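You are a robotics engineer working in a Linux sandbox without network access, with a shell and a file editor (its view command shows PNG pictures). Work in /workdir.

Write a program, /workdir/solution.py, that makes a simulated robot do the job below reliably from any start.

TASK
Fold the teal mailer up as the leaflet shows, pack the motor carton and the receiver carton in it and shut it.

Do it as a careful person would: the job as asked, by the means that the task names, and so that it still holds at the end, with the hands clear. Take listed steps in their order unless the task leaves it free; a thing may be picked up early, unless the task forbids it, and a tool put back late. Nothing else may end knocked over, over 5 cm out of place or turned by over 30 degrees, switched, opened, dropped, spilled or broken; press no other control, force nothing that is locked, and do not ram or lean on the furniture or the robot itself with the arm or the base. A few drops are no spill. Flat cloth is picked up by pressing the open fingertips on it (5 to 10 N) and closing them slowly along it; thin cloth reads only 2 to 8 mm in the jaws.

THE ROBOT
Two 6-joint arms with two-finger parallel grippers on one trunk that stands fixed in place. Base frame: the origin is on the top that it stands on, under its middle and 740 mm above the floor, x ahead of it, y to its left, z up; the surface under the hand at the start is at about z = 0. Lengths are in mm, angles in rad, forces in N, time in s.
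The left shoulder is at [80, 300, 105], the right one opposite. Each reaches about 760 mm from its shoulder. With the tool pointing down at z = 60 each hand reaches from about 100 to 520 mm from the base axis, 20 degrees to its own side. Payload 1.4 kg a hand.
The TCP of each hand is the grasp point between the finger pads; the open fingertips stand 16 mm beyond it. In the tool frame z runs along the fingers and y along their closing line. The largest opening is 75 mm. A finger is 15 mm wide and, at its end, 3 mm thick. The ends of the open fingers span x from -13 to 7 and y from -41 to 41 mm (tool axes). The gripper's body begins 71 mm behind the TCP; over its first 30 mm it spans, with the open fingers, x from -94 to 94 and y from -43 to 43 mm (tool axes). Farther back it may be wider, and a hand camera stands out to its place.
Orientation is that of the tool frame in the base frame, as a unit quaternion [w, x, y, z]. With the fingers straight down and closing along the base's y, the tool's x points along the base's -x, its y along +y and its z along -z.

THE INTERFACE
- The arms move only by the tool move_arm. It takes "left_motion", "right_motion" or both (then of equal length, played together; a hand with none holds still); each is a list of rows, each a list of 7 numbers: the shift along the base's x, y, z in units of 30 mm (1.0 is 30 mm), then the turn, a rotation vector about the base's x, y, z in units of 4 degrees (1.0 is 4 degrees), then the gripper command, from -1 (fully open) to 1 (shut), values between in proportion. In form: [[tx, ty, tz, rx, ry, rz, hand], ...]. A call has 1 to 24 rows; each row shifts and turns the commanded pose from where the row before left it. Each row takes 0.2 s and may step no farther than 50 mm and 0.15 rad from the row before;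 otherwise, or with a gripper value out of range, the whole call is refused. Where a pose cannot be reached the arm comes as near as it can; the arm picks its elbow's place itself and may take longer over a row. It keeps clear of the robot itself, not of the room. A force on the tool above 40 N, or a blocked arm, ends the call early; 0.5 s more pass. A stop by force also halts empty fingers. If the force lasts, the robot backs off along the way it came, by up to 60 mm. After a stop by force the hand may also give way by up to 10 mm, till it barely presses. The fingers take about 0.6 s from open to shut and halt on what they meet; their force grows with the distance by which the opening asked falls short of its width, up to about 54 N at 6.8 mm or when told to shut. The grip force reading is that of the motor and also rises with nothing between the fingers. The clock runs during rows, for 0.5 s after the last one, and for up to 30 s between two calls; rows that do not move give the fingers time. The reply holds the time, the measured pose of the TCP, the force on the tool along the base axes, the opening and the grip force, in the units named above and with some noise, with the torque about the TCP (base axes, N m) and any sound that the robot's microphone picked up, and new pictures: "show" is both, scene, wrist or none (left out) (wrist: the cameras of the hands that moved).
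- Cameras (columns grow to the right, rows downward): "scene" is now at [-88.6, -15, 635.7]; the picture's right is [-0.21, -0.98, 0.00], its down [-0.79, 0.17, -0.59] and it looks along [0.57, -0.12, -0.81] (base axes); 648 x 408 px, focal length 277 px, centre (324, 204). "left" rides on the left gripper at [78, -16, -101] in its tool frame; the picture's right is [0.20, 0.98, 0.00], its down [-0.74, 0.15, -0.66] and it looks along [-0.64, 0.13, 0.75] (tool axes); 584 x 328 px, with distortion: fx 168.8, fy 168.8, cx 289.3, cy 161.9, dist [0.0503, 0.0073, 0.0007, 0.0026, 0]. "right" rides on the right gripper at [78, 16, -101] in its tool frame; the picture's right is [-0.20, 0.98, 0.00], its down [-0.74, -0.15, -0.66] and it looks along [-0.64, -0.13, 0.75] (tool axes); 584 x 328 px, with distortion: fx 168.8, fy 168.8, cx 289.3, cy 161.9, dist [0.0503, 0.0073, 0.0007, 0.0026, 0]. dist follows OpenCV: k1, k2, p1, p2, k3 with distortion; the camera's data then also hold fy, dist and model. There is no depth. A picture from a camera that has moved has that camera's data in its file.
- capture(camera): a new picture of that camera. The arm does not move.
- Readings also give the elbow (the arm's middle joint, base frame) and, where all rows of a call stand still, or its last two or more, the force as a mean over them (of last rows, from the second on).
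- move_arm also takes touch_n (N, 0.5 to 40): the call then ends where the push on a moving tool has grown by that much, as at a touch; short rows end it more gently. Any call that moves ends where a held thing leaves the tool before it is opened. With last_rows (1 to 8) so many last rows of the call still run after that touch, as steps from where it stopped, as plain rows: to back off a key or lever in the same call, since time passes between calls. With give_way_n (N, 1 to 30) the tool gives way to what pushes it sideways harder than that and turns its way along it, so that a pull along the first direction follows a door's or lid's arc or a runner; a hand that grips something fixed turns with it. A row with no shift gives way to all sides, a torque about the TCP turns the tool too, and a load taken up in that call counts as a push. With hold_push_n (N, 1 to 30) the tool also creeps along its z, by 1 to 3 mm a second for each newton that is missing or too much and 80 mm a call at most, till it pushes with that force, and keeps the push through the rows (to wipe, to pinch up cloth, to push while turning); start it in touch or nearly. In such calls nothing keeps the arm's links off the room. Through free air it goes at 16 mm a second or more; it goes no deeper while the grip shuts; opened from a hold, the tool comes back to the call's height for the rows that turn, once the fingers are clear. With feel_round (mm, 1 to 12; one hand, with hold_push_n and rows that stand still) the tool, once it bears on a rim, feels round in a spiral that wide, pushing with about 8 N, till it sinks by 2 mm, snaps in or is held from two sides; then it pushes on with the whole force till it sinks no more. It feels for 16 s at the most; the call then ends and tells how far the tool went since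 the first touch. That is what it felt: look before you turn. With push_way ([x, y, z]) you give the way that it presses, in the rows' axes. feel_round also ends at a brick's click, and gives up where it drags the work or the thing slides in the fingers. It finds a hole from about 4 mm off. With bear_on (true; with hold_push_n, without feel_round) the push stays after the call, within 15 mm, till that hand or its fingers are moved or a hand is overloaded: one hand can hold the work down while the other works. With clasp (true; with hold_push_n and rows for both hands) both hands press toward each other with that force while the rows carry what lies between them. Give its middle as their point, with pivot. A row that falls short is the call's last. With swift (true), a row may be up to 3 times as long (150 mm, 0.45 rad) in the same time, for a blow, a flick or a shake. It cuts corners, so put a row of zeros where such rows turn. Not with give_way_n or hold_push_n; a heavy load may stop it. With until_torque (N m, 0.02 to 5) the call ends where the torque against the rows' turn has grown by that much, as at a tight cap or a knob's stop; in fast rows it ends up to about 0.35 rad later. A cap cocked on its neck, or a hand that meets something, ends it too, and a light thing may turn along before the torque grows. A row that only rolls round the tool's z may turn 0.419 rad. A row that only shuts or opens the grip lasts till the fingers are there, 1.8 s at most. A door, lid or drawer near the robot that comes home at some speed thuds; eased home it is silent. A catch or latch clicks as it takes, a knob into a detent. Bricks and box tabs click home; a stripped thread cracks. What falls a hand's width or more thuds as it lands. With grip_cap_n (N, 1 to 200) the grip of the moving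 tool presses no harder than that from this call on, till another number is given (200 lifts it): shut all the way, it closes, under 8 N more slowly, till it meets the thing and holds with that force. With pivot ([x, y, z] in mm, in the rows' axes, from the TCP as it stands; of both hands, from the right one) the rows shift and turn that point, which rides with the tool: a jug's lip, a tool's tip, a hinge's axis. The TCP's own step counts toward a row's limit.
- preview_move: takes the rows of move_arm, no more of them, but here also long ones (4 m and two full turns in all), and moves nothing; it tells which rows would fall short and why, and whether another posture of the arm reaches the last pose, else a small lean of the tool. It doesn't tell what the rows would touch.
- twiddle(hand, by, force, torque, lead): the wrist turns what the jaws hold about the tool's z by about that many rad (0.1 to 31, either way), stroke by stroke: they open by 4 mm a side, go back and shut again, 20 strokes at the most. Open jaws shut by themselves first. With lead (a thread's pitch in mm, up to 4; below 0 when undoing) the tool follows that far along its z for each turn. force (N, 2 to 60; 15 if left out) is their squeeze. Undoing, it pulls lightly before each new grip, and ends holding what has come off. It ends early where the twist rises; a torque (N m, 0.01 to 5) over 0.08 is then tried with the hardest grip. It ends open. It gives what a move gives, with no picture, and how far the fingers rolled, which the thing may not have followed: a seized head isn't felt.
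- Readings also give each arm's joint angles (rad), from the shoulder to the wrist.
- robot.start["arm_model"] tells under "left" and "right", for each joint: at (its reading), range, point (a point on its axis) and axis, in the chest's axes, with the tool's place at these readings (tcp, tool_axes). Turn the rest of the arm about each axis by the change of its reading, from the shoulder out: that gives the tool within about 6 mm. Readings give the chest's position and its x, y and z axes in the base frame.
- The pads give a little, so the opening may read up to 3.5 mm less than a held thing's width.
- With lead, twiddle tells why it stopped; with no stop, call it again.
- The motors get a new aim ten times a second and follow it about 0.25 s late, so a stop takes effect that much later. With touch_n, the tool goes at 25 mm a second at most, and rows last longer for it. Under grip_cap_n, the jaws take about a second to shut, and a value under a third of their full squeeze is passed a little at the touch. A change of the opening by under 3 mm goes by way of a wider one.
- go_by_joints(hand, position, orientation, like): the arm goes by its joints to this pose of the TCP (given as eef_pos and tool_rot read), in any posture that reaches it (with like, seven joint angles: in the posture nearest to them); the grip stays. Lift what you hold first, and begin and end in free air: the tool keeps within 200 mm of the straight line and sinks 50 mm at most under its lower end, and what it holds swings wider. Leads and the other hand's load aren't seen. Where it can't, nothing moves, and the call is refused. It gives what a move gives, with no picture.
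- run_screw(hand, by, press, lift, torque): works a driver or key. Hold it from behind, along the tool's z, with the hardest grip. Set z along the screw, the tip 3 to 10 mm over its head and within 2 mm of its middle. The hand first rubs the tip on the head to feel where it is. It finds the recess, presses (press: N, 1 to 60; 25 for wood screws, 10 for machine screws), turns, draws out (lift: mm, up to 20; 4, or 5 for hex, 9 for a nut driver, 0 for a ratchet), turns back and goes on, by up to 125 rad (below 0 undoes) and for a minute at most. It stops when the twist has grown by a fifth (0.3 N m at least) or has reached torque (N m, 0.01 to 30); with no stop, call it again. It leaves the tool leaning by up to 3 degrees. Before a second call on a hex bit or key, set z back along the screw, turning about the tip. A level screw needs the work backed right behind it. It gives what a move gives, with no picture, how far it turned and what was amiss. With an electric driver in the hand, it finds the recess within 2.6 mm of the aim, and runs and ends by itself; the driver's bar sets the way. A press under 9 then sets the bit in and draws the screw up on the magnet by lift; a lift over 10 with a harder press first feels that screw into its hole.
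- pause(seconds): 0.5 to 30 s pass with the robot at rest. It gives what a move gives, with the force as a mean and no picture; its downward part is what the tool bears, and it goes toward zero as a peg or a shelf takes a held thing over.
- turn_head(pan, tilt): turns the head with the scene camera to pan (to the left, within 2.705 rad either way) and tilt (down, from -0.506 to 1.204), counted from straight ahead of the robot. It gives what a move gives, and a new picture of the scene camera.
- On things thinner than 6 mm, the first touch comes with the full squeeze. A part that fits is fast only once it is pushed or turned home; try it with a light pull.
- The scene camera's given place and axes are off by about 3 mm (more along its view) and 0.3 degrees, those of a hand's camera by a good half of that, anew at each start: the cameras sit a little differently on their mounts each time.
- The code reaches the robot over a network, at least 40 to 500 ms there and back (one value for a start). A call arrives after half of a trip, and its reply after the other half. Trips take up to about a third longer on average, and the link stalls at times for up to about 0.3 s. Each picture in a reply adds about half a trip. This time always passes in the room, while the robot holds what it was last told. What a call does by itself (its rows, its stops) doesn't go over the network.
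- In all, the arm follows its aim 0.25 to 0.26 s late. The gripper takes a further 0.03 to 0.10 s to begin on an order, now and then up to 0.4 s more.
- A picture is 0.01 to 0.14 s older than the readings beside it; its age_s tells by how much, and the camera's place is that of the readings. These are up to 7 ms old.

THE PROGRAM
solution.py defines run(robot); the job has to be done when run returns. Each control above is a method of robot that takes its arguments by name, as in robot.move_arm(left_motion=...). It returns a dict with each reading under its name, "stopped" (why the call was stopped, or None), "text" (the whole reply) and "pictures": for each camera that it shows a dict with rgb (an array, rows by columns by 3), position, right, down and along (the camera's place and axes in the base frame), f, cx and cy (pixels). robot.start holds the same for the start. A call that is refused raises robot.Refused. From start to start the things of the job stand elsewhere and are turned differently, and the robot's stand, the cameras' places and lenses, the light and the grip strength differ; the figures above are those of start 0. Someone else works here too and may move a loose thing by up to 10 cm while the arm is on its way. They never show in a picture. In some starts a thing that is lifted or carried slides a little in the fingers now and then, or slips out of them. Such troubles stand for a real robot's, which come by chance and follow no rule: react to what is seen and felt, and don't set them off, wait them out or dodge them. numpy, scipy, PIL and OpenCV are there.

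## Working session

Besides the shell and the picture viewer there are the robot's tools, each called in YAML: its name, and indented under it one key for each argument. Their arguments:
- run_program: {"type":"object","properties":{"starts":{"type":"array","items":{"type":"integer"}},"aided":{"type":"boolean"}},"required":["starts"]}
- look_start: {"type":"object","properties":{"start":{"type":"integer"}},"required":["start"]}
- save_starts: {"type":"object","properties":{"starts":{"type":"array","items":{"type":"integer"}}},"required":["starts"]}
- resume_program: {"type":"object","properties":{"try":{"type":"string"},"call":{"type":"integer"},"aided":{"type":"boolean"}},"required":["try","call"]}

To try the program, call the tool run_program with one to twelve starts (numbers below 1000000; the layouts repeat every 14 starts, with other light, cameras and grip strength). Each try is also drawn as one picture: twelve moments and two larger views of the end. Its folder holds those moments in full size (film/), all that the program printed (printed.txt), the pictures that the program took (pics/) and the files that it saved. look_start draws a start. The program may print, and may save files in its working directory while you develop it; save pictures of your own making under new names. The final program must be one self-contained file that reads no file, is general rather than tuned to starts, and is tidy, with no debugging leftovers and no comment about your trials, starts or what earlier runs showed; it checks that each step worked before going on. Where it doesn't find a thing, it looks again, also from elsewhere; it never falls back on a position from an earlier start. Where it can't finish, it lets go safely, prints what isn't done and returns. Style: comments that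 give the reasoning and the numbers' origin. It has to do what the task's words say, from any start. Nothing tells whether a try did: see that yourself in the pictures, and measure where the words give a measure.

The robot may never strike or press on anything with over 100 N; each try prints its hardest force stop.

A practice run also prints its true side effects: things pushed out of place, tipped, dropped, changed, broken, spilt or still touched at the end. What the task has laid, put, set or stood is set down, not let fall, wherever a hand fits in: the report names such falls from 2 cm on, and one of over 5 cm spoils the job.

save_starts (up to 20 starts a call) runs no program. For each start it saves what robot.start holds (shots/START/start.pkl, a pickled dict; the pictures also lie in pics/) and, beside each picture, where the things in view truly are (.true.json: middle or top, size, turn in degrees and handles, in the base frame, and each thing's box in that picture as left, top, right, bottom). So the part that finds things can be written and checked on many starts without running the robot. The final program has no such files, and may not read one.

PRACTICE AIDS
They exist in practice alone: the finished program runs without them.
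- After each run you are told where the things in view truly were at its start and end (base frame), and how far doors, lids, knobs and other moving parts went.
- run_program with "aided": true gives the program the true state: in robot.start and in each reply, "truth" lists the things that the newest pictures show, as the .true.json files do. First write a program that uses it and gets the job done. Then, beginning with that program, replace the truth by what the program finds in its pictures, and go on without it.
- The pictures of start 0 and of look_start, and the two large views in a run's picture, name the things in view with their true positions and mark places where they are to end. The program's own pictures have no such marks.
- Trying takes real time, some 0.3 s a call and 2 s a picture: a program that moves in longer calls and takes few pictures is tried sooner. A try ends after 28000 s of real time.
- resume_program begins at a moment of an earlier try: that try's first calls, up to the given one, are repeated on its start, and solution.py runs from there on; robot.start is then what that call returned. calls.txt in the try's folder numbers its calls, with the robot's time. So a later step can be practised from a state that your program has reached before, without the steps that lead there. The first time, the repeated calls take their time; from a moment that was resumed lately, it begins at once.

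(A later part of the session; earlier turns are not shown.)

```bash
cd /workdir; cat src/b_sight.py
```

```text
# --------------------------------------------------------------------------- the things

# The blank as measured in rectified pictures, in the mailer's frame (u toward the lid, v to the
# side). Each panel: the panel it hangs on, a point of the crease, its axis, and the outline.
CARD = 3.0
PANELS = {
    "base": (None, (0, 0), None, [(49, 83), (-49, 83)]),
    "front": ("base", (-49, 0), (0, 1, 0), [(-49, 80), (-109.5, 80), (-109.5, 10.5), (-102, 7.4), (-99, 1)]),
    "back": ("base", (49, 0), (0, -1, 0), [(110, 80), (49, 80)]),
    "lid": ("back", (110, 0), (0, -1, 0), [(203.5, 72.5), (110, 72.5)]),
    "tuck": ("lid", (203.5, 0), (0, -1, 0),
             [(259, 42), (257.5, 51), (253.5, 58.5), (247, 64), (238, 67), (203.5, 67.3)]),
}
EAR = [(52, 79.7), (107.3, 79.7), (106.5, 100.5), (91.5, 124.3), (57, 124.3), (52.5, 120)]
SIDE_PANELS = {
    "front ear": ("front", (0, 79.7), (1, 0, 0), [(-u, v) for u, v in EAR[::-1]]),
    "back ear": ("back", (0, 79.7), (1, 0, 0), EAR),
    "outer": ("base", (0, 83.3), (1, 0, 0), [(-49.8, 83), (49.8, 83), (49.8, 144.3), (-49.8, 144.3)]),
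    "top": ("outer", (0, 144.3), (1, 0, 0), [(-45.8, 144.3), (45.8, 144.3), (45.8, 151), (-45.8, 151)]),
    "inner": ("top", (0, 151), (1, 0, 0), [(-45.8, 151), (45.8, 151), (42.8, 209.8), (-42.8, 209.8)]),
    "wing": ("lid", (0, 71.4), (1, 0, 0),
             [(113, 71.4), (197.5, 71.4), (179, 124), (154.3, 124), (146.6, 119.8), (132.6, 108.5),
              (125.3, 100.5), (118.6, 90.5), (115, 80.8)]),
}
CREASES = {name: (np.array([*point, CARD / 2]), np.array(axis))
           for name, (_, point, axis, _) in {**PANELS, **SIDE_PANELS}.items() if axis}


def fold(p, **angles):
    """Where a point of the flat blank gets to when its creases turn, the nearest crease first."""
    for name, angle in angles.items():
        point, axis = CREASES[name.replace("_", " ")]
        p = point + turn_deg(axis, angle) @ (p - point)
    return p


def spin(**angles):
    """How a panel is turned by those creases."""
    R = np.eye(3)
    for name, angle in angles.items():
        R = turn_deg(CREASES[name.replace("_", " ")][1], angle) @ R
    return R


class Solid:
    """A thing with flat faces of one colour. Faces run anticlockwise as seen from outside."""

    def __init__(self, name, faces, corners):
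        self.name, self.faces = name, faces
        samples = []
        for k, face in enumerate(faces):
            for i, j in zip(face, np.roll(face, -1)):
                count = max(1, int(np.linalg.norm(corners[i] - corners[j]) / 5))
                samples += [(k, i, j, (n + 0.5) / count) for n in range(count)]
        samples = np.array(samples)
        self.face, self.start, self.end = samples[:, :3].astype(int).T
        self.along = samples[:, 3:]

    def edge_points(self, corners, chosen):
        k = self.along[chosen]
        return corners[self.start[chosen]] * (1 - k) + corners[self.end[chosen]] * k


class Mailer(Solid):
    """Its state is x, y, yaw, pitch (tipped forward) and each crease's angle."""

    def __init__(self):
        self.panels = {}
        for name, (parent, point, axis, half) in PANELS.items():
            self.panels[name] = (parent, point, axis, half + [(u, -v) for u, v in half[::-1]])
        for side, s in SIGN.items():
            for name, (parent, point, axis, outline) in SIDE_PANELS.items():
                self.panels[f"{side} {name}"] = (f"{side} {parent}" if parent in SIDE_PANELS else parent,
                                                 (0, s * point[1]), (s, 0, 0), [(u, s * v) for u, v in outline[::s]])
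        self.flat = {name: np.array([(u, v, z) for z in (CARD, 0) for u, v in panel[3]], float)
                     for name, panel in self.panels.items()}
        faces, first = [], 0
        for corners in self.flat.values():
            n = len(corners) // 2
            faces += [first + np.arange(n), first + n + np.arange(n)[::-1]]
            first += 2 * n
        super().__init__("mailer", faces, np.vstack(list(self.flat.values())))

    def corners(self, state):
        tipped = turn_deg([0, -1, 0], state["pitch"])
        lift = 49 * abs(sind(state["pitch"]))
        placed = {"base": (turn_deg(UP, state["yaw"]) @ tipped, np.array([state["x"], state["y"], lift]))}
        for name, (parent, point, axis, _) in self.panels.items():
            if parent:
                (R, t), point = placed[parent], np.array([*point, CARD / 2])
                turned = R @ turn_deg(axis, state[name])
                placed[name] = (turned, t + (R - turned) @ point)
        return np.vstack([self.flat[name] @ R.T + t for name, (R, t) in placed.items()])


class Carton(Solid):
    """Its state is x, y, yaw (of its long side) and z (of its underside)."""

    def __init__(self, name, size):
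        self.size = np.array(size, float)
        self.local = np.array([(x, y, z) for z in (1, 0) for x, y in ((.5, .5), (-.5, .5), (-.5, -.5), (.5, -.5))])
        faces = [[0, 1, 2, 3]] + [[i, i + 4, (i + 1) % 4 + 4, (i + 1) % 4] for i in range(4)]
        super().__init__(name, [np.array(face) for face in faces], self.local * size)

    def corners(self, state):
        return (self.local * self.size) @ turn_deg(UP, state["yaw"]).T + [state["x"], state["y"], state["z"]]


def tint(name, rgb):
    """How strongly each pixel has a thing's colour: as a difference of channels, which mixes
    evenly across an edge, and as a share of the brightness, which holds in shadow. The share is
    scaled so that 1 lies about midway between the thing and the bench."""
    r, g, b = np.moveaxis(rgb, -1, 0)
    if name == "mailer":        # teal; neither the blue carton nor anything grass green
        strength = g - r - 1.5 * np.maximum(0, b - 1.1 * g) - 2 * np.maximum(0, 0.7 * g - b)
        return strength, strength / (g + r + 8) / 0.11
    if name == "receiver":      # blue
        return b - g, (b - g) / (b + g + 8) / 0.07
    strength = np.minimum(r - g, 1.6 * (g - b))      # orange; not the red tray
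    return strength, strength / (r + g + 8) / 0.14


# --------------------------------------------------------------------------- the robot's shape

def line(a, b, count=2):
    return np.linspace(a, b, count)


def body(arm, q, width):
    """The parts of an arm as measured in pictures: name -> (points, radius round them)."""
    p, R, points, axes = arm.chain(q)
    tool = lambda local: p + np.asarray(local, float) @ R.T
    side = np.sign(points[0][1])
    parts = {
        "column": (line(points[0] * [1, 1, 0] + [0, 0, 25], points[1] + [0, 0, 25], 4), 48),
        "upper arm": (line(points[1], points[2], 8), 35),
        "elbow": (points[2] + line(-20 * axes[2], 20 * axes[2]) + [0, 0, 20], 58),
        "forearm": (line(points[2] + [0, 0, 45], points[3], 8), 33),
        "wrist": (np.array([points[3] - 30 * axes[3], points[3] + 30 * axes[3],
                            points[4] + 45 * unit(points[4] - points[5])]), 38),
        "neck": (tool(line([-44, 0, -95], [-44, 0, -190], 4)), 31),
        "rail": (tool([(x, y, -74) for x in (-84, -40, 4) for y in (-36, 0, 36)]), 11),
        "stalk": (tool(line([-20, 0, -119], [85, -16 * side, -114], 5)), 8),
        "camera": (tool([[87, -17 * side, -111]]), 23),
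    }
    for s in (1, -1):
        y = s * width / 2
        parts["finger", s] = (tool([(0, y, 12), (3, y + 8 * s, -62), (-84, y + 8 * s, -62), (-82, y + 8 * s, -46)]), 6)
    return parts


# The head's post rises from a round foot at the origin and leans back.
POST = {"foot": (np.array([[0.0, 0, 20]]), 50), "post": (line([0, 0, 60], [-80, 0, 420], 12), 27)}


# --------------------------------------------------------------------------- seeing

class View:
    """A picture redrawn for an ideal camera in the same place. The scene picture is redrawn as
    looking straight down, 2 mm to the pixel on the bench, with x upward."""

    def __init__(self, name, picture, hands):
        self.name, self.centre = name, np.array(picture["position"], float)
        axes = orthonormal(np.column_stack([picture["right"], picture["down"], picture["along"]]))
        K = np.array([[picture["f"], 0, picture["cx"] - 0.5],
                      [0, picture.get("fy", picture["f"]), picture["cy"] - 0.5], [0, 0, 1]])
        if name == "scene":
            self.axes, self.f, self.size = np.array([[0, -1, 0], [-1, 0, 0], [0, 0, -1.0]]), self.centre[2] / 2, (540, 340)
            # From x = 600 back to -80, short of the leaflet's teal drawings, and y = 500 to -580.
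            self.middle = (np.array([500, 600]) - self.centre[1::-1]) / 2
        else:
            self.axes, self.f, self.size, self.middle = axes, K[0, 0], picture["rgb"].shape[1::-1], K[:2, 2]
            self.arm, self.q = hands.arm[name], hands.fine_joints(name)
        ideal = np.array([[self.f, 0, self.middle[0]], [0, self.f, self.middle[1]], [0, 0, 1]])
        maps = cv2.initUndistortRectifyMap(K, np.array(picture.get("dist", np.zeros(5)), float),
                                           self.axes.T @ axes, ideal, self.size, cv2.CV_32FC1)
        self.rgb = cv2.GaussianBlur(cv2.remap(picture["rgb"].astype(np.float32), *maps, cv2.INTER_LINEAR), (0, 0), 0.6)
        self.inside = cv2.erode(cv2.remap(np.ones(picture["rgb"].shape[:2], np.uint8), *maps, cv2.INTER_NEAREST),
                                np.ones((5, 5), np.uint8))
        self.joints = {h: (hands.arm[h], hands.fine_joints(h), hands.width(h)) for h in HANDS}

    def aim(self, state):
        """The camera's true place and axes for the joint offsets and mount errors in the state."""
        error = np.array([state[self.name, k] for k in range(6)])
        centre, axes = self.centre + self.axes @ error[:3], self.axes @ turn(np.radians(error[3:]))
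        if self.name == "scene":
            return centre, axes
        (p, R), (true_p, true_R) = self.arm.pose(self.q), self.arm.pose(self.q + offsets(state, self.name))
        return true_p + true_R @ R.T @ (centre - p), true_R @ R.T @ axes

    def pixels(self, seen):
        return self.middle + self.f * seen[:, :2] / np.maximum(seen[:, 2:], 1e-3)

    def prepare(self, solid, state, margin=5):
        """Finds the pixels of the solid's colour and those that the robot may hide."""
        self.pose = centre, axes = self.aim(state)
        self.strength, self.share = tint(solid.name, self.rgb)
        self.free = self.inside.copy()
        beyond = np.linalg.norm([state["x"], state["y"], 0] - centre) + 130
        ring = np.array([(cosd(a), sind(a)) for a in range(0, 360, 30)])
        parts = list(POST.values())
        for h, (arm, q, width) in self.joints.items():
            parts += [part for name, part in body(arm, q + offsets(state, h), width).items()
                      if h != self.name or name not in ("camera", "stalk")]
        for points, radius in parts:
            seen = (points - centre) @ axes
            seen = seen[(seen[:, 2] > 10) & (np.linalg.norm(seen, axis=1) < beyond + radius)]
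            if len(seen):
                first = np.cross(seen, [0.01, 1, 0.0])
                across = [v / np.linalg.norm(v, axis=1)[:, None] for v in (first, np.cross(seen, first))]
                rim = (seen[:, None] + (radius + margin) * ring @ np.stack(across, 1)).reshape(-1, 3)
                outline = np.clip(self.pixels(rim[rim[:, 2] > 5]), -3000, 3000).astype(np.int32)
                cv2.fillConvexPoly(self.free, cv2.convexHull(outline), 0)
        # What has the colour is not the robot, whatever the model says.
        coloured = self.share > 1
        self.vote = cv2.resize(np.where(coloured, 1, -1.0 * self.free).astype(np.float32), None, fx=0.5, fy=0.5,
                               interpolation=cv2.INTER_AREA)
        distance = np.linalg.norm([state["x"], state["y"], 30] - centre) if self.name != "scene" else centre[2]
        self.pixel_area = (2 * distance / self.f) ** 2

    def outline(self, solid, corners, pose, scale=1.0):
        """The solid's silhouette, and which faces look at the camera."""
        seen = (corners - pose[0]) @ pose[1]
        picture = np.zeros((int(self.size[1] * scale), int(self.size[0] * scale)), np.uint8)
        first = np.array([face[:3] for face in solid.faces])
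        a, b, c = seen[first.T]
        facing = (np.cross(b - a, c - b) * a).sum(1) < 0
        for face, front in zip(solid.faces, facing):
            if front:
                polygon = seen[face]
                if polygon[:, 2].min() < 15:
                    polygon = cut_off(polygon, 15)
                if len(polygon):
                    cv2.fillPoly(picture, [(((self.pixels(polygon) + 0.5) * scale - 0.5) * 16).astype(np.int32)], 1, shift=4)
        return picture, facing

    def agreement(self, solid, corners):
        """Area (mm2) of the silhouette that has the solid's colour, less that which has not."""
        return float((self.outline(solid, corners, self.pose, 0.5)[0] * self.vote).sum()) * self.pixel_area

    def edges(self, solid, corners, pose, reach):
        """Looks across the silhouette, up to `reach` pixels, for where the colour ends. Gives the
        edge samples that found it, the pixels found, and the normals."""
        silhouette, facing = self.outline(solid, corners, pose)
        chosen = np.flatnonzero(facing[solid.face])
        seen = (solid.edge_points(corners, chosen) - pose[0]) @ pose[1]
        run = (corners[solid.end[chosen]] - corners[solid.start[chosen]]) @ pose[1]
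        at = self.pixels(seen)
        run = self.pixels(seen + run / np.linalg.norm(run, axis=1)[:, None]) - at
        normal = np.c_[-run[:, 1], run[:, 0]] / (np.linalg.norm(run, axis=1)[:, None] + 1e-9)
        pick = lambda image, p: map_coordinates(image, [p[..., 1], p[..., 0]], order=1, output=float)
        keep = ((seen[:, 2] > 25) & (pick(silhouette, at + 2 * normal) < 0.3) & (pick(silhouette, at + 4 * normal) < 0.3)
                & (pick(silhouette, at - 2 * normal) > 0.7))
        chosen, at, normal = chosen[keep], at[keep], normal[keep]
        steps = np.arange(-reach - 3, reach + 3.1, 0.5)
        across = at[:, None] + normal[:, None] * steps[:, None]
        strength, share, free = (pick(image, across) for image in (self.strength, self.share, self.free))
        k = np.arange(6, len(steps) - 6)
        fall = strength[:, :-4] - strength[:, 4:]
        good = (share[:, k - 4] > 1.2) & (share[:, k + 5] < 0.8) & (free[:, k + 5] > 0.9) & (strength[:, k - 4] > 5)
        merit = np.where(good, fall[:, k - 2] / np.maximum(strength[:, k - 4], 5) * np.exp(-0.5 * (steps[k] / reach) ** 2), 0)
        rows = np.flatnonzero(merit.max(1, initial=0) > 0.2)
        best = k[merit[rows].argmax(1)] if len(rows) else rows
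        # The middle of the fall in colour, to a fraction of a pixel.
        near = best[:, None] + np.arange(-3, 4)
        weight = np.maximum(fall[rows[:, None], near - 2], 0) ** 3
        found = (weight * steps[near]).sum(1) / weight.sum(1)
        return chosen[rows], at[rows] + normal[rows] * found[:, None], normal[rows]


def cut_off(polygon, depth):
    """The part of a polygon that lies at least so far in front of the camera."""
    kept = []
    for a, b in zip(polygon, np.roll(polygon, -1, 0)):
        if a[2] >= depth:
            kept.append(a)
        if (a[2] >= depth) != (b[2] >= depth):
            kept.append(a + (b - a) * (depth - a[2]) / (b[2] - a[2]))
    return np.array(kept)


def offsets(state, hand):
    return np.radians([state[hand, "joint", k] for k in range(6)])


def scan(views, solid, state, choices):
    """The state with the one of the changes that agrees best with the pictures, and by how much
    (mm2) that beats the first of them."""
    merit = []
    for change in choices:
        corners = solid.corners({**state, **change})
        merit.append(sum(view.agreement(solid, corners) for view in views))
    return {**state, **choices[int(np.argmax(merit))]}, max(merit) - merit[0]


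def search(view, solid, state, turns, reach):
    """Slides the silhouette over the scene picture, up to `reach` mm, at each of the turns."""
    pad, best = int(reach / 4), (-np.inf, state)
    vote = np.pad(view.vote, pad)
    for angle in turns:
        turned = {**state, "yaw": wrap(state["yaw"] + angle)}
        silhouette = view.outline(solid, solid.corners(turned), view.pose, 0.5)[0].astype(np.float32)
        _, merit, _, (column, row) = cv2.minMaxLoc(cv2.matchTemplate(vote, silhouette, cv2.TM_CCORR))
        if merit > best[0]:
            best = merit, {**turned, "x": state["x"] - 4 * (row - pad), "y": state["y"] - 4 * (column - pad)}
    return best[1]


def polish(views, solid, state, doubt, reaches, prior=None):
    """Fits the entries of the state that `doubt` names (with their standard deviations about the
    prior) to the edges in the pictures. Gives the state, the standard deviations that are left,
    and for each view the number of edge samples that fit."""
    names, sd = list(doubt), np.array(list(doubt.values()), float)
    centre = np.array([(prior or state)[name] for name in names])
    x = (np.array([state[name] for name in names]) - centre) / sd
    at = lambda x: {**state, **dict(zip(names, centre + x * sd))}
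    for reach in reaches:
        now = at(x)
        corners, poses = solid.corners(now), [view.aim(now) for view in views]
        found = [view.edges(solid, corners, pose, reach) for view, pose in zip(views, poses)]

        def misses(x, changed=None):
            now = at(x)
            camera = changed[0] if isinstance(changed, tuple) else None
            moved = corners if camera else solid.corners(now)
            parts = []
            for view, pose, (chosen, pixels, normals) in zip(views, poses, found):
                pose = view.aim(now) if view.name == camera else pose
                seen = (solid.edge_points(moved, chosen) - pose[0]) @ pose[1]
                parts.append(((view.pixels(seen) - pixels) * normals).sum(1))
            return np.concatenate(parts)

        miss = misses(x)
        J = np.array([(misses(x + 0.01 * e, name) - miss) / 0.01 for name, e in zip(names, np.eye(len(x)))]).T
        # Neighbouring samples err alike, so each counts as if it were good to 1.5 pixels only.
        step, scale = np.zeros(len(x)), max(0.7, reach / 4)
        for _ in range(6):
            weight = 1 / (1 + ((miss + J @ step) / scale) ** 2) / max(1.5, scale) ** 2
            normal = J.T @ (J * weight[:, None]) + np.eye(len(x))
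            step = np.linalg.solve(normal, -J.T @ (weight * miss) - x)
        x = x + step
    fits = np.split(np.abs(miss + J @ step) < 1.5, np.cumsum([len(f[0]) for f in found])[:-1])
    return at(x), dict(zip(names, sd * np.sqrt(np.diag(np.linalg.inv(normal))))), [int(f.sum()) for f in fits]
```

```bash
cd /workdir; cat dev/ops.py
```

```text
def arc(hinge,r,a,off=0):
    """point at distance r along a panel that has turned by a from the direction +1, off toward its outside"""
    return np.array([hinge+r*cosd(a)+off*sind(a),1.5+r*sind(a)-off*cosd(a)])
def ramp(a,xs,ys): return np.array([np.interp(a,xs,y) for y in np.array(ys,float).T]) if np.ndim(ys)>1 else np.interp(a,xs,ys)
HOME=(235,-20,0); QUARTER=(245,-40,90)
STATION=dict(left=(256,-70,-13),right=(254,-8,8))
class Job:
    def __init__(s,H): s.H=H; s.held=False; s.lean=(48,17)
    def f(s,h,spin=0): return Frame(s.H.place+[0,0,spin],h)
    def park(s,hands=HANDS,width=0):
        s.H.go({h:Frame(HOME,h).way((-20,235,110),(150,20,10),width) for h in hands})
    def press(s,f,h,p,pose,N,high=70):
        H=s.H
        H.go({h:[f.way((p[0],p[1],high),pose,0),f.way((p[0],p[1],14),pose,0)]},step=25)
        H.go({h:[f.way((p[0],p[1],4),pose,0),f.way((p[0],p[1],4),pose,0,(0,0,-N))]},step=6,rest=1)
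    def release(s,h,high=70):
        g=s.H.goal[h]; s.H.go({h:[Way(force=(0,0,0)),Way(g.tip*[1,1,0]+[0,0,high])]},step=20)
    def stroke(s,spin,shift,r=92,u=10,N=7,step=6,mu=0.5):
        H=s.H; c0=s.f('left').point([u,0,0])
        def pos(h,k):
            a=90*SIGN[h]+spin*(k-.5); return c0+k*np.r_[shift,0]+r*np.array([cosd(a),sind(a),0])
        def at(h,k,z,F=0,drag=0):
            p=pos(h,k); w=Frame((p[0],p[1],0),h).way((0,0,z),(180,16,0),0,(0,0,-F))
            w.force=w.force+drag*F*unit(pos(h,k+.01)-p); return w
        H.go({h:at(h,0,30) for h in HANDS})
        H.go({h:[at(h,0,8),at(h,0,4,N)] for h in HANDS},step=12,rest=1)
        H.go({h:[at(h,k,4,N,mu) for k in np.linspace(0,1,7)[1:]] for h in HANDS},step=step,rest=1)
        H.go({h:[at(h,1,4),at(h,1,30)] for h in HANDS},step=15)
    def drag(s,goal):
        H=s.H
        for _ in range(8):
            left=wrap(goal[2]-H.place[2]); d=np.array(goal[:2])-H.place[:2]; H.report()
            if abs(left)<8 and np.linalg.norm(d)<15: return
            n=max(1,abs(left)/45)
            s.stroke(np.clip(left/0.8,-70,70),d/n)
    def flick(s,h,f,hinge,length,u,top,crease=0.19,push=14):
        """f: a frame whose +v points from the hinge to the free edge"""
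        H=s.H; edge=hinge+length; lift=crease/length*1000
        W=lambda v,z,F=(0,0,0):f.way((u,v+1,z),(180,0,0),0,F)
        H.go({h:[W(edge+14,60),W(edge+12,8)]},step=25)
        H.go({h:[W(edge+10,0,(0,0,-4)),W(edge,0,(0,-2,-4)),W(edge,0,(0,-push,-4))]},step=4,rest=1)
        def A(a): T=lift*min(1,a/18); return W(*arc(hinge,length,a,1.5),(0,-push*cosd(a)-T*sind(a),-push*sind(a)+T*cosd(a)))
        H.go({h:[A(a) for a in np.linspace(0,top,7)]},step=3)
        H.go({h:[A(top*.6),W(*arc(hinge,length,top*.5,1.5),(0,-3,0)),W(edge+15,25)]},step=10)
    def front_wall(s,h='right',peak=160):
        H=s.H; o=OTHER[h]; f=s.f(h,-90); g=s.f(o,-90)
        if not s.held: s.press(g,o,(0,20),(180,25,0),14)
        H.go({o:Way(force=(0,0,-27))}); s.flick(h,f,49,60.5,-20,34)
        f=s.f(h,-90); a0=H.angles()['front']
        if a0<6: raise GiveUp('flick')
        R=lambda a:(180,ramp(a,[30,100,160],[55,45,25]),0)
        def W(a,off=3,F=0):
            v,z=arc(49,48,a,off)
            return f.way((-22,v,max(z,3.5)),R(a),0,np.array([0,-sind(a),cosd(a)])*F)
        H.go({h:[f.way((-22,125,25),R(0),0),f.way((-22,120,3.5),R(0),0,(0,0,-1))]},step=12,rest=1)
        H.go({h:f.way((-22,97,3.5),R(0),0,(0,-3,-1))},step=5,rest=1)
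        for b0,b1 in ((10,60),(60,90),(90,120),(120,135),(135,150),(150,165)):
            H.go({h:[W(a,F=3) for a in np.linspace(b0,b1,int((b1-b0)/7)+1)]},step=12,rest=1)
        H.look()
        H.go({h:[W(a) for a in np.linspace(165,60,8)]+[Way(W(60,20).tip+[0,0,50])]},step=20)
        s.release(o); s.park(); H.report()
    def swing(s,h,goal):
        H=s.H; a=H.angles()['front']; f=s.f(h); p0=H.place.copy()
        u,z=arc(49,35,a); R=attitude(90 if h=='left' else 90)
        W=lambda f,dz,w:f.way((-u if w else -49,25,z+dz),attitude(90,0,10),w)
        H.go({h:[W(f,60,40),W(f,0,40)]},step=20)
        H.go({h:W(f,0,0)},step=3,rest=3)
        d=np.array(goal)-p0; d[2]=wrap(d[2])
        H.go({h:[W(Frame(p0+k*d,h),0,0) for k in np.linspace(0,1,8)]},step=15,rest=1)
        H.go({h:Way(width=40)},rest=3); H.go({h:W(Frame(goal,h),60,40)}); H.report()
    def back_wall(s,h,peak=162):
        H=s.H; f=s.f(h); o=OTHER[h]; g=s.f(o)
        s.press(g,o,(-8,55),(90,0,33),18,90)
        H.go({h:[f.way((222,130,60),(180,64,5),0),f.way((222,105,-25),(180,64,0),0),f.way((222,35,-38),(180,64,0),0)]},step=25)
        def W(a):
            u,z=arc(49,173,a,ramp(a,[0,60,90,130],[30,20,8,3]))
            return f.way((u,ramp(a,[60,90],[35,42]),z),(180,ramp(a,[0,20,90,150],[64,68,55,30]),ramp(a,[80,120],[0,-10])),0)
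        def P(a,F=0,off=3):
            u,z=arc(49,46,a,off); return f.way((u,35,z),(180,35,-5),0,(-F*sind(a),0,F*cosd(a)))
        H.go({h:[W(a) for a in np.linspace(0,76,10)]},step=25,rest=1); H.look()
        H.go({h:[W(a) for a in np.linspace(76,32,6)]},step=25)
        s.release(o,40); H.go({o:g.way((0,137,50),(180,28,0),0)}); s.press(g,o,(0,137),(180,28,0),20,40)
        H.go({h:[W(a) for a in np.linspace(32,130,13)]},step=25,rest=1); H.look()
        H.go({h:[P(130,2,6),P(140,4)]},step=15,rest=1)
        H.go({h:[P(150,6),P(peak,12)]},step=6,rest=1); H.look()
        H.go({h:[P(a) for a in np.linspace(150,85,6)]+[P(85,0,15),Way(P(85,0,15).tip+f.axes@[20,130,20])]},step=20)
        s.release(o); s.park()
    def grip_way(s,f,a,w,dz=0,N=0):
        return f.way(fold((-84,s.lean[0],1.5),front=a)+[-0.2*dz,0,dz],(90,a-90,s.lean[1]),w,(0,0,-N))
    def hold_front(s,h,N=10,goal=None,upright=90):
        H=s.H; f=s.f(h); a=s.angle('front'); goal=goal or STATION[OTHER[h]]
        H.go({h:[s.grip_way(f,min(a,upright),36,60),s.grip_way(f,min(a,upright),36)]},step=25)
        H.go({h:s.grip_way(f,a,0)},rest=2); f=Frame(goal,h); a=upright or a; s.grip=(f,a)
        H.go({h:[s.grip_way(f,a,0),s.grip_way(f,a,0,0,N)]},step=15,rest=1); H.look()
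    def let_go(s,h):
        H=s.H; f,a=s.grip; H.go({h:[Way(force=(0,0,0)),Way(width=36),Way(width=36),s.grip_way(f,a,36,60)]},step=25)
    def angle(s,n):
        return s.H.angles()[n] if s.H.sim else {short(k):t['now'] for k,t in s.H.truth.items() if 'now' in t and k.startswith('teal')}[n]
    def back_ear(s,h,peak=172):
        H=s.H; f=s.f(h); a=s.angle('back')
        def W(e,R,F=0):
            A=dict(ear=e,back=min(a,83)+F*ramp(e,[0,90,150],[3,0,-8]))
            return f.way(fold((49+22,79.7+34,-4),**A),R,0,spin(**A)@[0,0,F])
        out=lambda w,d:Way(w.tip+f.axes@d,w.R,0,(0,0,0))
        R=leaning(195,104,56)
        H.go({h:[out(W(-35,R),[0,50,40]),W(-35,R)]},step=25)
        H.go({h:[W(e,R,1.7*(e>0)) for e in np.linspace(-20,112,9)]+[W(50,R),out(W(40,R),[0,60,30])]},step=14)
        R=leaning(80,116,48)
        H.go({h:[out(W(28,R),[-20,75,35]),out(W(28,R),[-12,28,8])]},step=25)
        H.go({h:[W(e,R,1.7*(e>45)) for e in np.linspace(28,peak,13)]},step=12,rest=1); H.look()
        H.go({h:[W(e,R) for e in np.linspace(peak-15,80,5)]+[out(W(80,R),[-10,45,15])]},step=20)
    def front_ear(s,h,peak=158):
        H=s.H; f=s.f(h); a=s.angle('front')
        def W(e,r=33,F=0):
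            A=dict(ear=e,front=a)
            return f.way(fold((-82,79.7+r,-4),**A),leaning(92,84,46),0,spin(**A)@[0,0,F])
        H.go({h:[Way(W(0).tip+f.axes@[0,45,10],W(0).R,0),Way(W(-50).tip+f.axes@[-5,30,10]),W(-50)]},step=25)
        H.go({h:[W(e,F=1.7*(e>0)) for e in np.linspace(-35,peak,15)]},step=12,rest=1); H.look()
        H.go({h:[W(e) for e in np.linspace(peak-15,70,6)]+[Way(W(70).tip+f.axes@[0,60,30])]},step=20)
    def right_back(s,h,peak=98):
        H=s.H; f=s.f(h); a0=s.angle('back')
        def W(a,out=0):
            u,z=arc(49,112,a,5)
            return f.way((u,84+out,z),(180,62,6),0)
        H.go({h:[W(a0,90),W(a0-18,80),W(a0-18)]},step=25)
        H.go({h:[W(a) for a in np.linspace(a0-18,peak,5)]},step=12,rest=1); H.look()
        H.go({h:[W(72),W(70,80),W(90,100)]},step=20); H.look()
    def side(s,h,u=-10,pitch=26):
        H=s.H; o=OTHER[h]; f=s.f(h); g,a=s.grip
        up=s.grip_way(g,a,0); T=turn_deg(g.axes[:,0],8*SIGN[h]); c=g.point((0,83,0)); up=Way(c+T@(up.tip-c)+[0,0,2],T@up.R,0,(0,0,0))
        H.go({o:up,h:f.way((u,232,40),(180,48,0),0)},step=25)
        H.go({h:[f.way((u,228,7),(180,48,0),0),f.way((u,194,6),(180,48,0),0)]},step=14); H.look()
        def A(b,F=0): return f.way(fold((u,194,-4-17*sind(max(42-b,0))),outer=b),(180,ramp(b,[15,90],[48,60]),ramp(b,[10,60],[0,pitch])),0,spin(outer=b)@[0,0,F])
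        H.go({o:[s.grip_way(g,a,0),s.grip_way(g,a,0,0,12)],h:A(14)},step=12,rest=1)
        H.go({h:[A(b,1) for b in np.linspace(14,94,9)]},step=18,rest=1); H.look(); f=s.f(h)
        def N(t,w=None,F=0):
            p=fold((u,198,-.5),inner=max(t-90,min(t/2,7)),top=t-max(t-90,min(t/2,7)),outer=90)
            roll=ramp(t,[30,45,70,90,120,150,170],[60,56,42,33,20,6,0])
            if w is None: w=min(OPEN,(85.5-p[1])/cosd(roll)) if t>45 else OPEN
            return f.way(p,(180,roll,pitch),w,(0,0,-F),finger=(0,-1,1))
        H.go({h:[N(5,w) for w in np.linspace(0,75,11)]},step=12)
        H.go({h:[N(t,F=2.2*sind(t)) for t in (15,30,45,60,72,84,96,108,120)]},step=8,rest=1); H.look()
        s.let_go(o); s.park([o])
        H.go({h:[N(t,F=F) for t,F in ((130,3),(140,4),(150,5),(155,5))]},step=5,rest=2); H.look()
        s.seat(h,s.f(h),u,pitch)
    def seat(s,h,f,u,pitch):
        H=s.H; P=(180,0,pitch)
        for w in(9.1,8.7,9.5):
            H.go({h:f.way((u,80,17),P,w,(0,0,0))},step=3,rest=2); t=H.reading.get('text',''); log('grip',H.reading.get(h+'_grip_force'))
            H.go({h:[f.way((u,80,15),P,w,(0,0,-6)),f.way((u,80,7),P,w,(0,0,-8))]},step=2.5,rest=1); t+=H.reading.get('text',''); log('grip',H.reading.get(h+'_grip_force'))
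            H.go({h:Way(force=(0,0,0))},rest=1); v=f.local(H.tip(h))[1]
            if 'click' in t or H.sim: break
            H.go({h:[Way(width=15),f.way((u,80,24),P,15)]},step=8)
        else: raise GiveUp('no click')
        H.go({h:[Way(width=30),Way(width=30),f.way((u-10,v,80),P,30)]},step=20)
        s.park([h]); H.look()
CREASE=dict(front=((-49,0),(0,1,0)),back=((49,0),(0,-1,0)),lid=((110,0),(0,-1,0)),tuck=((203.5,0),(0,-1,0)),ear=((0,79.7),(1,0,0)),outer=((0,83.3),(1,0,0)),top=((0,144.3),(1,0,0)),inner=((0,151),(1,0,0)),wing=((0,71.4),(1,0,0)))
def fold(p,**angles):
    for n,a in angles.items():
        c=np.array([*CREASE[n][0],1.5]); p=c+turn_deg(CREASE[n][1],a)@(p-c)
    return p
def leaning(cam,toward,angle): return turn_deg([-sind(toward),cosd(toward),0],angle)@attitude(cam)
def axes(z,x):
    z=unit(z); x=unit(np.array(x,float)-z*(z@x)); return np.array([x,np.cross(z,x),z]).T
def spin(**angles):
    R=np.eye(3)
    for n,a in angles.items(): R=turn_deg(CREASE[n][1],a)@R
    return R
def reseat(s,h,w=9.1,u=-15):
    H=s.H; f=s.f(h)
    H.go({h:[f.way((u-10,78,85),(180,0,15),36),f.way((u,78,28),(180,0,15),36)]},step=20)
    H.go({h:f.way((u,80,28),(180,0,15),w)},step=5,rest=3)
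    H.go({h:[f.way((u,80,26),(180,0,15),w,(0,0,-6)),f.way((u,80,12),(180,0,15),w,(0,0,-8))]},step=2.5,rest=1); log('grip',H.reading.get(h+'_grip_force'))
    H.go({h:Way(force=(0,0,0))},rest=1); t=f.local(H.tip(h))
    H.go({h:[Way(width=30),Way(width=30),f.way((u-10,t[1],80),(180,0,15),30)]},step=20); s.park([h])
def side_on(tilt): return axes((-sind(tilt),-cosd(tilt),0),(-1,0,0))
def tuck(s,h,peak=110,twist=94,tilt=55,hold=24,v=12,N=2):
    H=s.H; f=s.f(h); o=OTHER[h]; g=s.f(o); A=dict(lid=s.angle('lid'),back=s.angle('back')); r=44
    def G(w,out=0,F=(0,0,0)): return g.way(fold((158+out*sind(hold),60+out*cosd(hold),1.5),**A),spin(**A)@side_on(hold),w,F)
    def T(a,w,out=0):
        B=dict(tuck=a,**A)
        return f.way(fold((203.5+34+out*sind(tilt),v+out*cosd(tilt),1.5),**B),spin(**B)@side_on(tilt),w)
    aside=lambda w,d:Way(w.tip+f.axes@d,w.R,w.width)
    H.go({o:[G(55,90),G(55)]},step=25)
    H.go({o:G(0)},rest=2)
    H.go({h:[aside(T(0,50),[0,150,-50]),aside(T(0,50),[0,90,-10]),aside(T(0,50),[0,50,0]),T(0,50)]},step=25)
    H.go({h:T(0,0)},rest=2)
    H.go({h:[T(a,0) for a in np.linspace(0,twist,10)[1:]]},step=20,rest=1)
    H.go({h:[T(a,0) for a in np.linspace(twist,48,5)[1:]]+[T(48,30),T(48,30),T(48,30,40)]},step=20)
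    a0=48; push=lambda a:N*ramp(a,[a0,a0+40],[0,1])*np.array([-cosd(a)*(a<90),0,-sind(a)])
    def W(a,out=0,load=1):
        off=1.5+3*max(cosd(a),0); n=r*sind(a)-off*cosd(a)
        return f.way(fold((203.5+r*cosd(a)+off*sind(a)+out,v+out,1.5+n),**A),spin(**A)@side_on(tilt),60,load*push(a),finger=(-1,0,0))
    H.go({h:[W(a0,25),W(a0-8)]},step=20)
    H.go({h:[W(a) for a in np.linspace(a0,90,6)]},step=15,rest=1)
    H.go({h:[W(a) for a in np.linspace(90,peak,4)]},step=8,rest=1); H.look()
    H.go({h:[W(a,load=0) for a in np.linspace(peak-15,55,4)]+[W(55,15,0),aside(W(55,15,0),[0,90,0])]},step=15)
    H.go({o:[G(55),G(55),G(55),G(55,90)]},step=25)
def wing(s,h,peak=165,b=90,tilt=24):
    H=s.H; f=s.f(h); r=40; b0=s.angle('back')
    def W(a,b=b,out=0,w=None):
        off=1.5+3*max(cosd(a),0); n=r*sind(a)-off*cosd(a)
        F=0
        if w is None: w=60 if a<100 else min(60,n+ramp(a,[100,130],[12,1.5])); F=2.4*(b>80)
        return f.way(fold((154,71.4+r*cosd(a)+off*sind(a)+out,1.5+n+ramp(a,[0,30,90,130],[0,8,5,0])),back=b),spin(back=90)@side_on(tilt),w,(-F*max(cosd(a),0),-F*sind(a),0),finger=(-1,0,0))
    H.go({h:[W(0,b0-12,60),W(0,b0-12)]},step=25)
    H.go({h:[W(0,x) for x in np.linspace(b0-12,b,4)]+[W(a) for a in np.linspace(0,100,9)]},step=12,rest=1)
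    H.go({h:[W(a) for a in np.linspace(100,peak,8)]},step=8,rest=2); H.look()
    H.go({h:[W(a,w=72) for a in np.linspace(peak-20,85,4)]+[W(85,out=70,w=72)]},step=15)
Job.reseat=reseat; Job.tuck=tuck; Job.wing=wing
TRAY=dict(lid=0,front=82,back=64,**{s+n:90 for s in 'LR' for n in('fe','be','out','top','in')})
TRAY=dict(lid=0,front=86,back=83,**{s+n:90 for s in 'LR' for n in('fe','be','out','top','in')})
def shut(s,h,v=4,tilt=50,t=106,r=38,b=91,k=0.7,dl=20,err=(0,0,0),end=63,cap=0.0,ease=6):
    H=s.H; f=s.f(h); a0=s.angle('tuck'); b0=s.angle('back'); f.origin=f.origin+err
    D=lambda a:np.array([-sind(a),0,cosd(a)])
    def P(a,l=0,lean=0,behind=0,up=0,load=1):
        A=dict(lid=l,back=ramp(a,[a0+10,95],[b0,b])); q=fold((203.5+r,v,-1.5*max(cosd(a+l-lean),0)),tuck=a,**A); n=spin(**A)[:,2]
        R=spin(back=90+lean); w=(q-fold((150,0,0),**A))@n/(R[:,2]@n)
        Mt=160*ramp(a,[a0,t],[.15,1]); N2=Mt/r; d=(q-w*R[:,2]-fold((110,v,0),**A))@spin(**A)[:,0]
        N1=max(0,170*ramp(l,[0,15],[0,1])-N2*(r+93.5*cosd(a)))/d*(behind==0)
        F=k*load*(N1*D(l+90)+N2*D(l+a+90)); F[0]=min(F[0],cap)
        return f.way(q+[0,0,up+LIFT],R@side_on(tilt),min(OPEN,w+behind),F,finger=R[:,2])
    LIFT=0 if H.sim else 2
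    start=P(a0,behind=18,up=30,load=0)
    H.go({h:[Way(start.tip+f.axes@[0,150,-30],start.R,start.width),Way(start.tip+f.axes@[0,90,0]),start]},step=25)
    H.go({h:[P(a,ramp(a,[a0,85],[0,4]),ramp(a,[70,95],[0,5-dl]),ramp(a,[a0,100],[18,12])) for a in np.linspace(a0,94,6)]},step=8,rest=1)
    H.go({h:[P(96,5,5-dl,5),P(t-ease,7,7-dl)]},step=4,rest=1)
    H.go({h:[P(t-ease,l,l-dl) for l in np.linspace(10,22,3)]},step=10,rest=1)
    H.go({h:[P(t-ease,l,l-dl) for l in np.linspace(28,38,3)]},step=10,rest=1)
    H.go({h:[P(t,l,l-dl) for l in np.linspace(46,54,3)]},step=8,rest=1); H.look(h)
    H.go({h:[P(t,l,l-dl) for l in np.linspace(58,end,2)]},step=8,rest=1)
    d=93.5-r*sind(t-90+dl)/cosd(dl)
    def L(l,lean=0,w=55,F=3,up=0,d=d): return f.way(fold((110+d,v,0),lid=l,back=b)+[0,0,up+LIFT],spin(back=90+lean)@side_on(tilt),w,(0,0,-F),finger=(1,0,1))
    H.go({h:[L(end+1,33,45),L(end+1,26,50),L(end+2,20,55),L(end+4,15,60)]},step=10,rest=1)
    H.go({h:[L(l,12,60) for l in(72,78,84,90)]+[L(90,12,60,F=10)]},step=5,rest=2)
    H.go({h:[L(90,12,w,F=10) for w in np.linspace(56,d*-1+93.5+2,8)]},step=5,rest=2); H.look()
    H.go({h:[L(90,12,w,F=6) for w in(32,36)]+[L(90,12,36,F=0),L(90,12,36,F=0,up=30)]},step=6); H.look(); H.go({h:L(90,w=60,F=0,up=100)})
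Job.shut=shut
```

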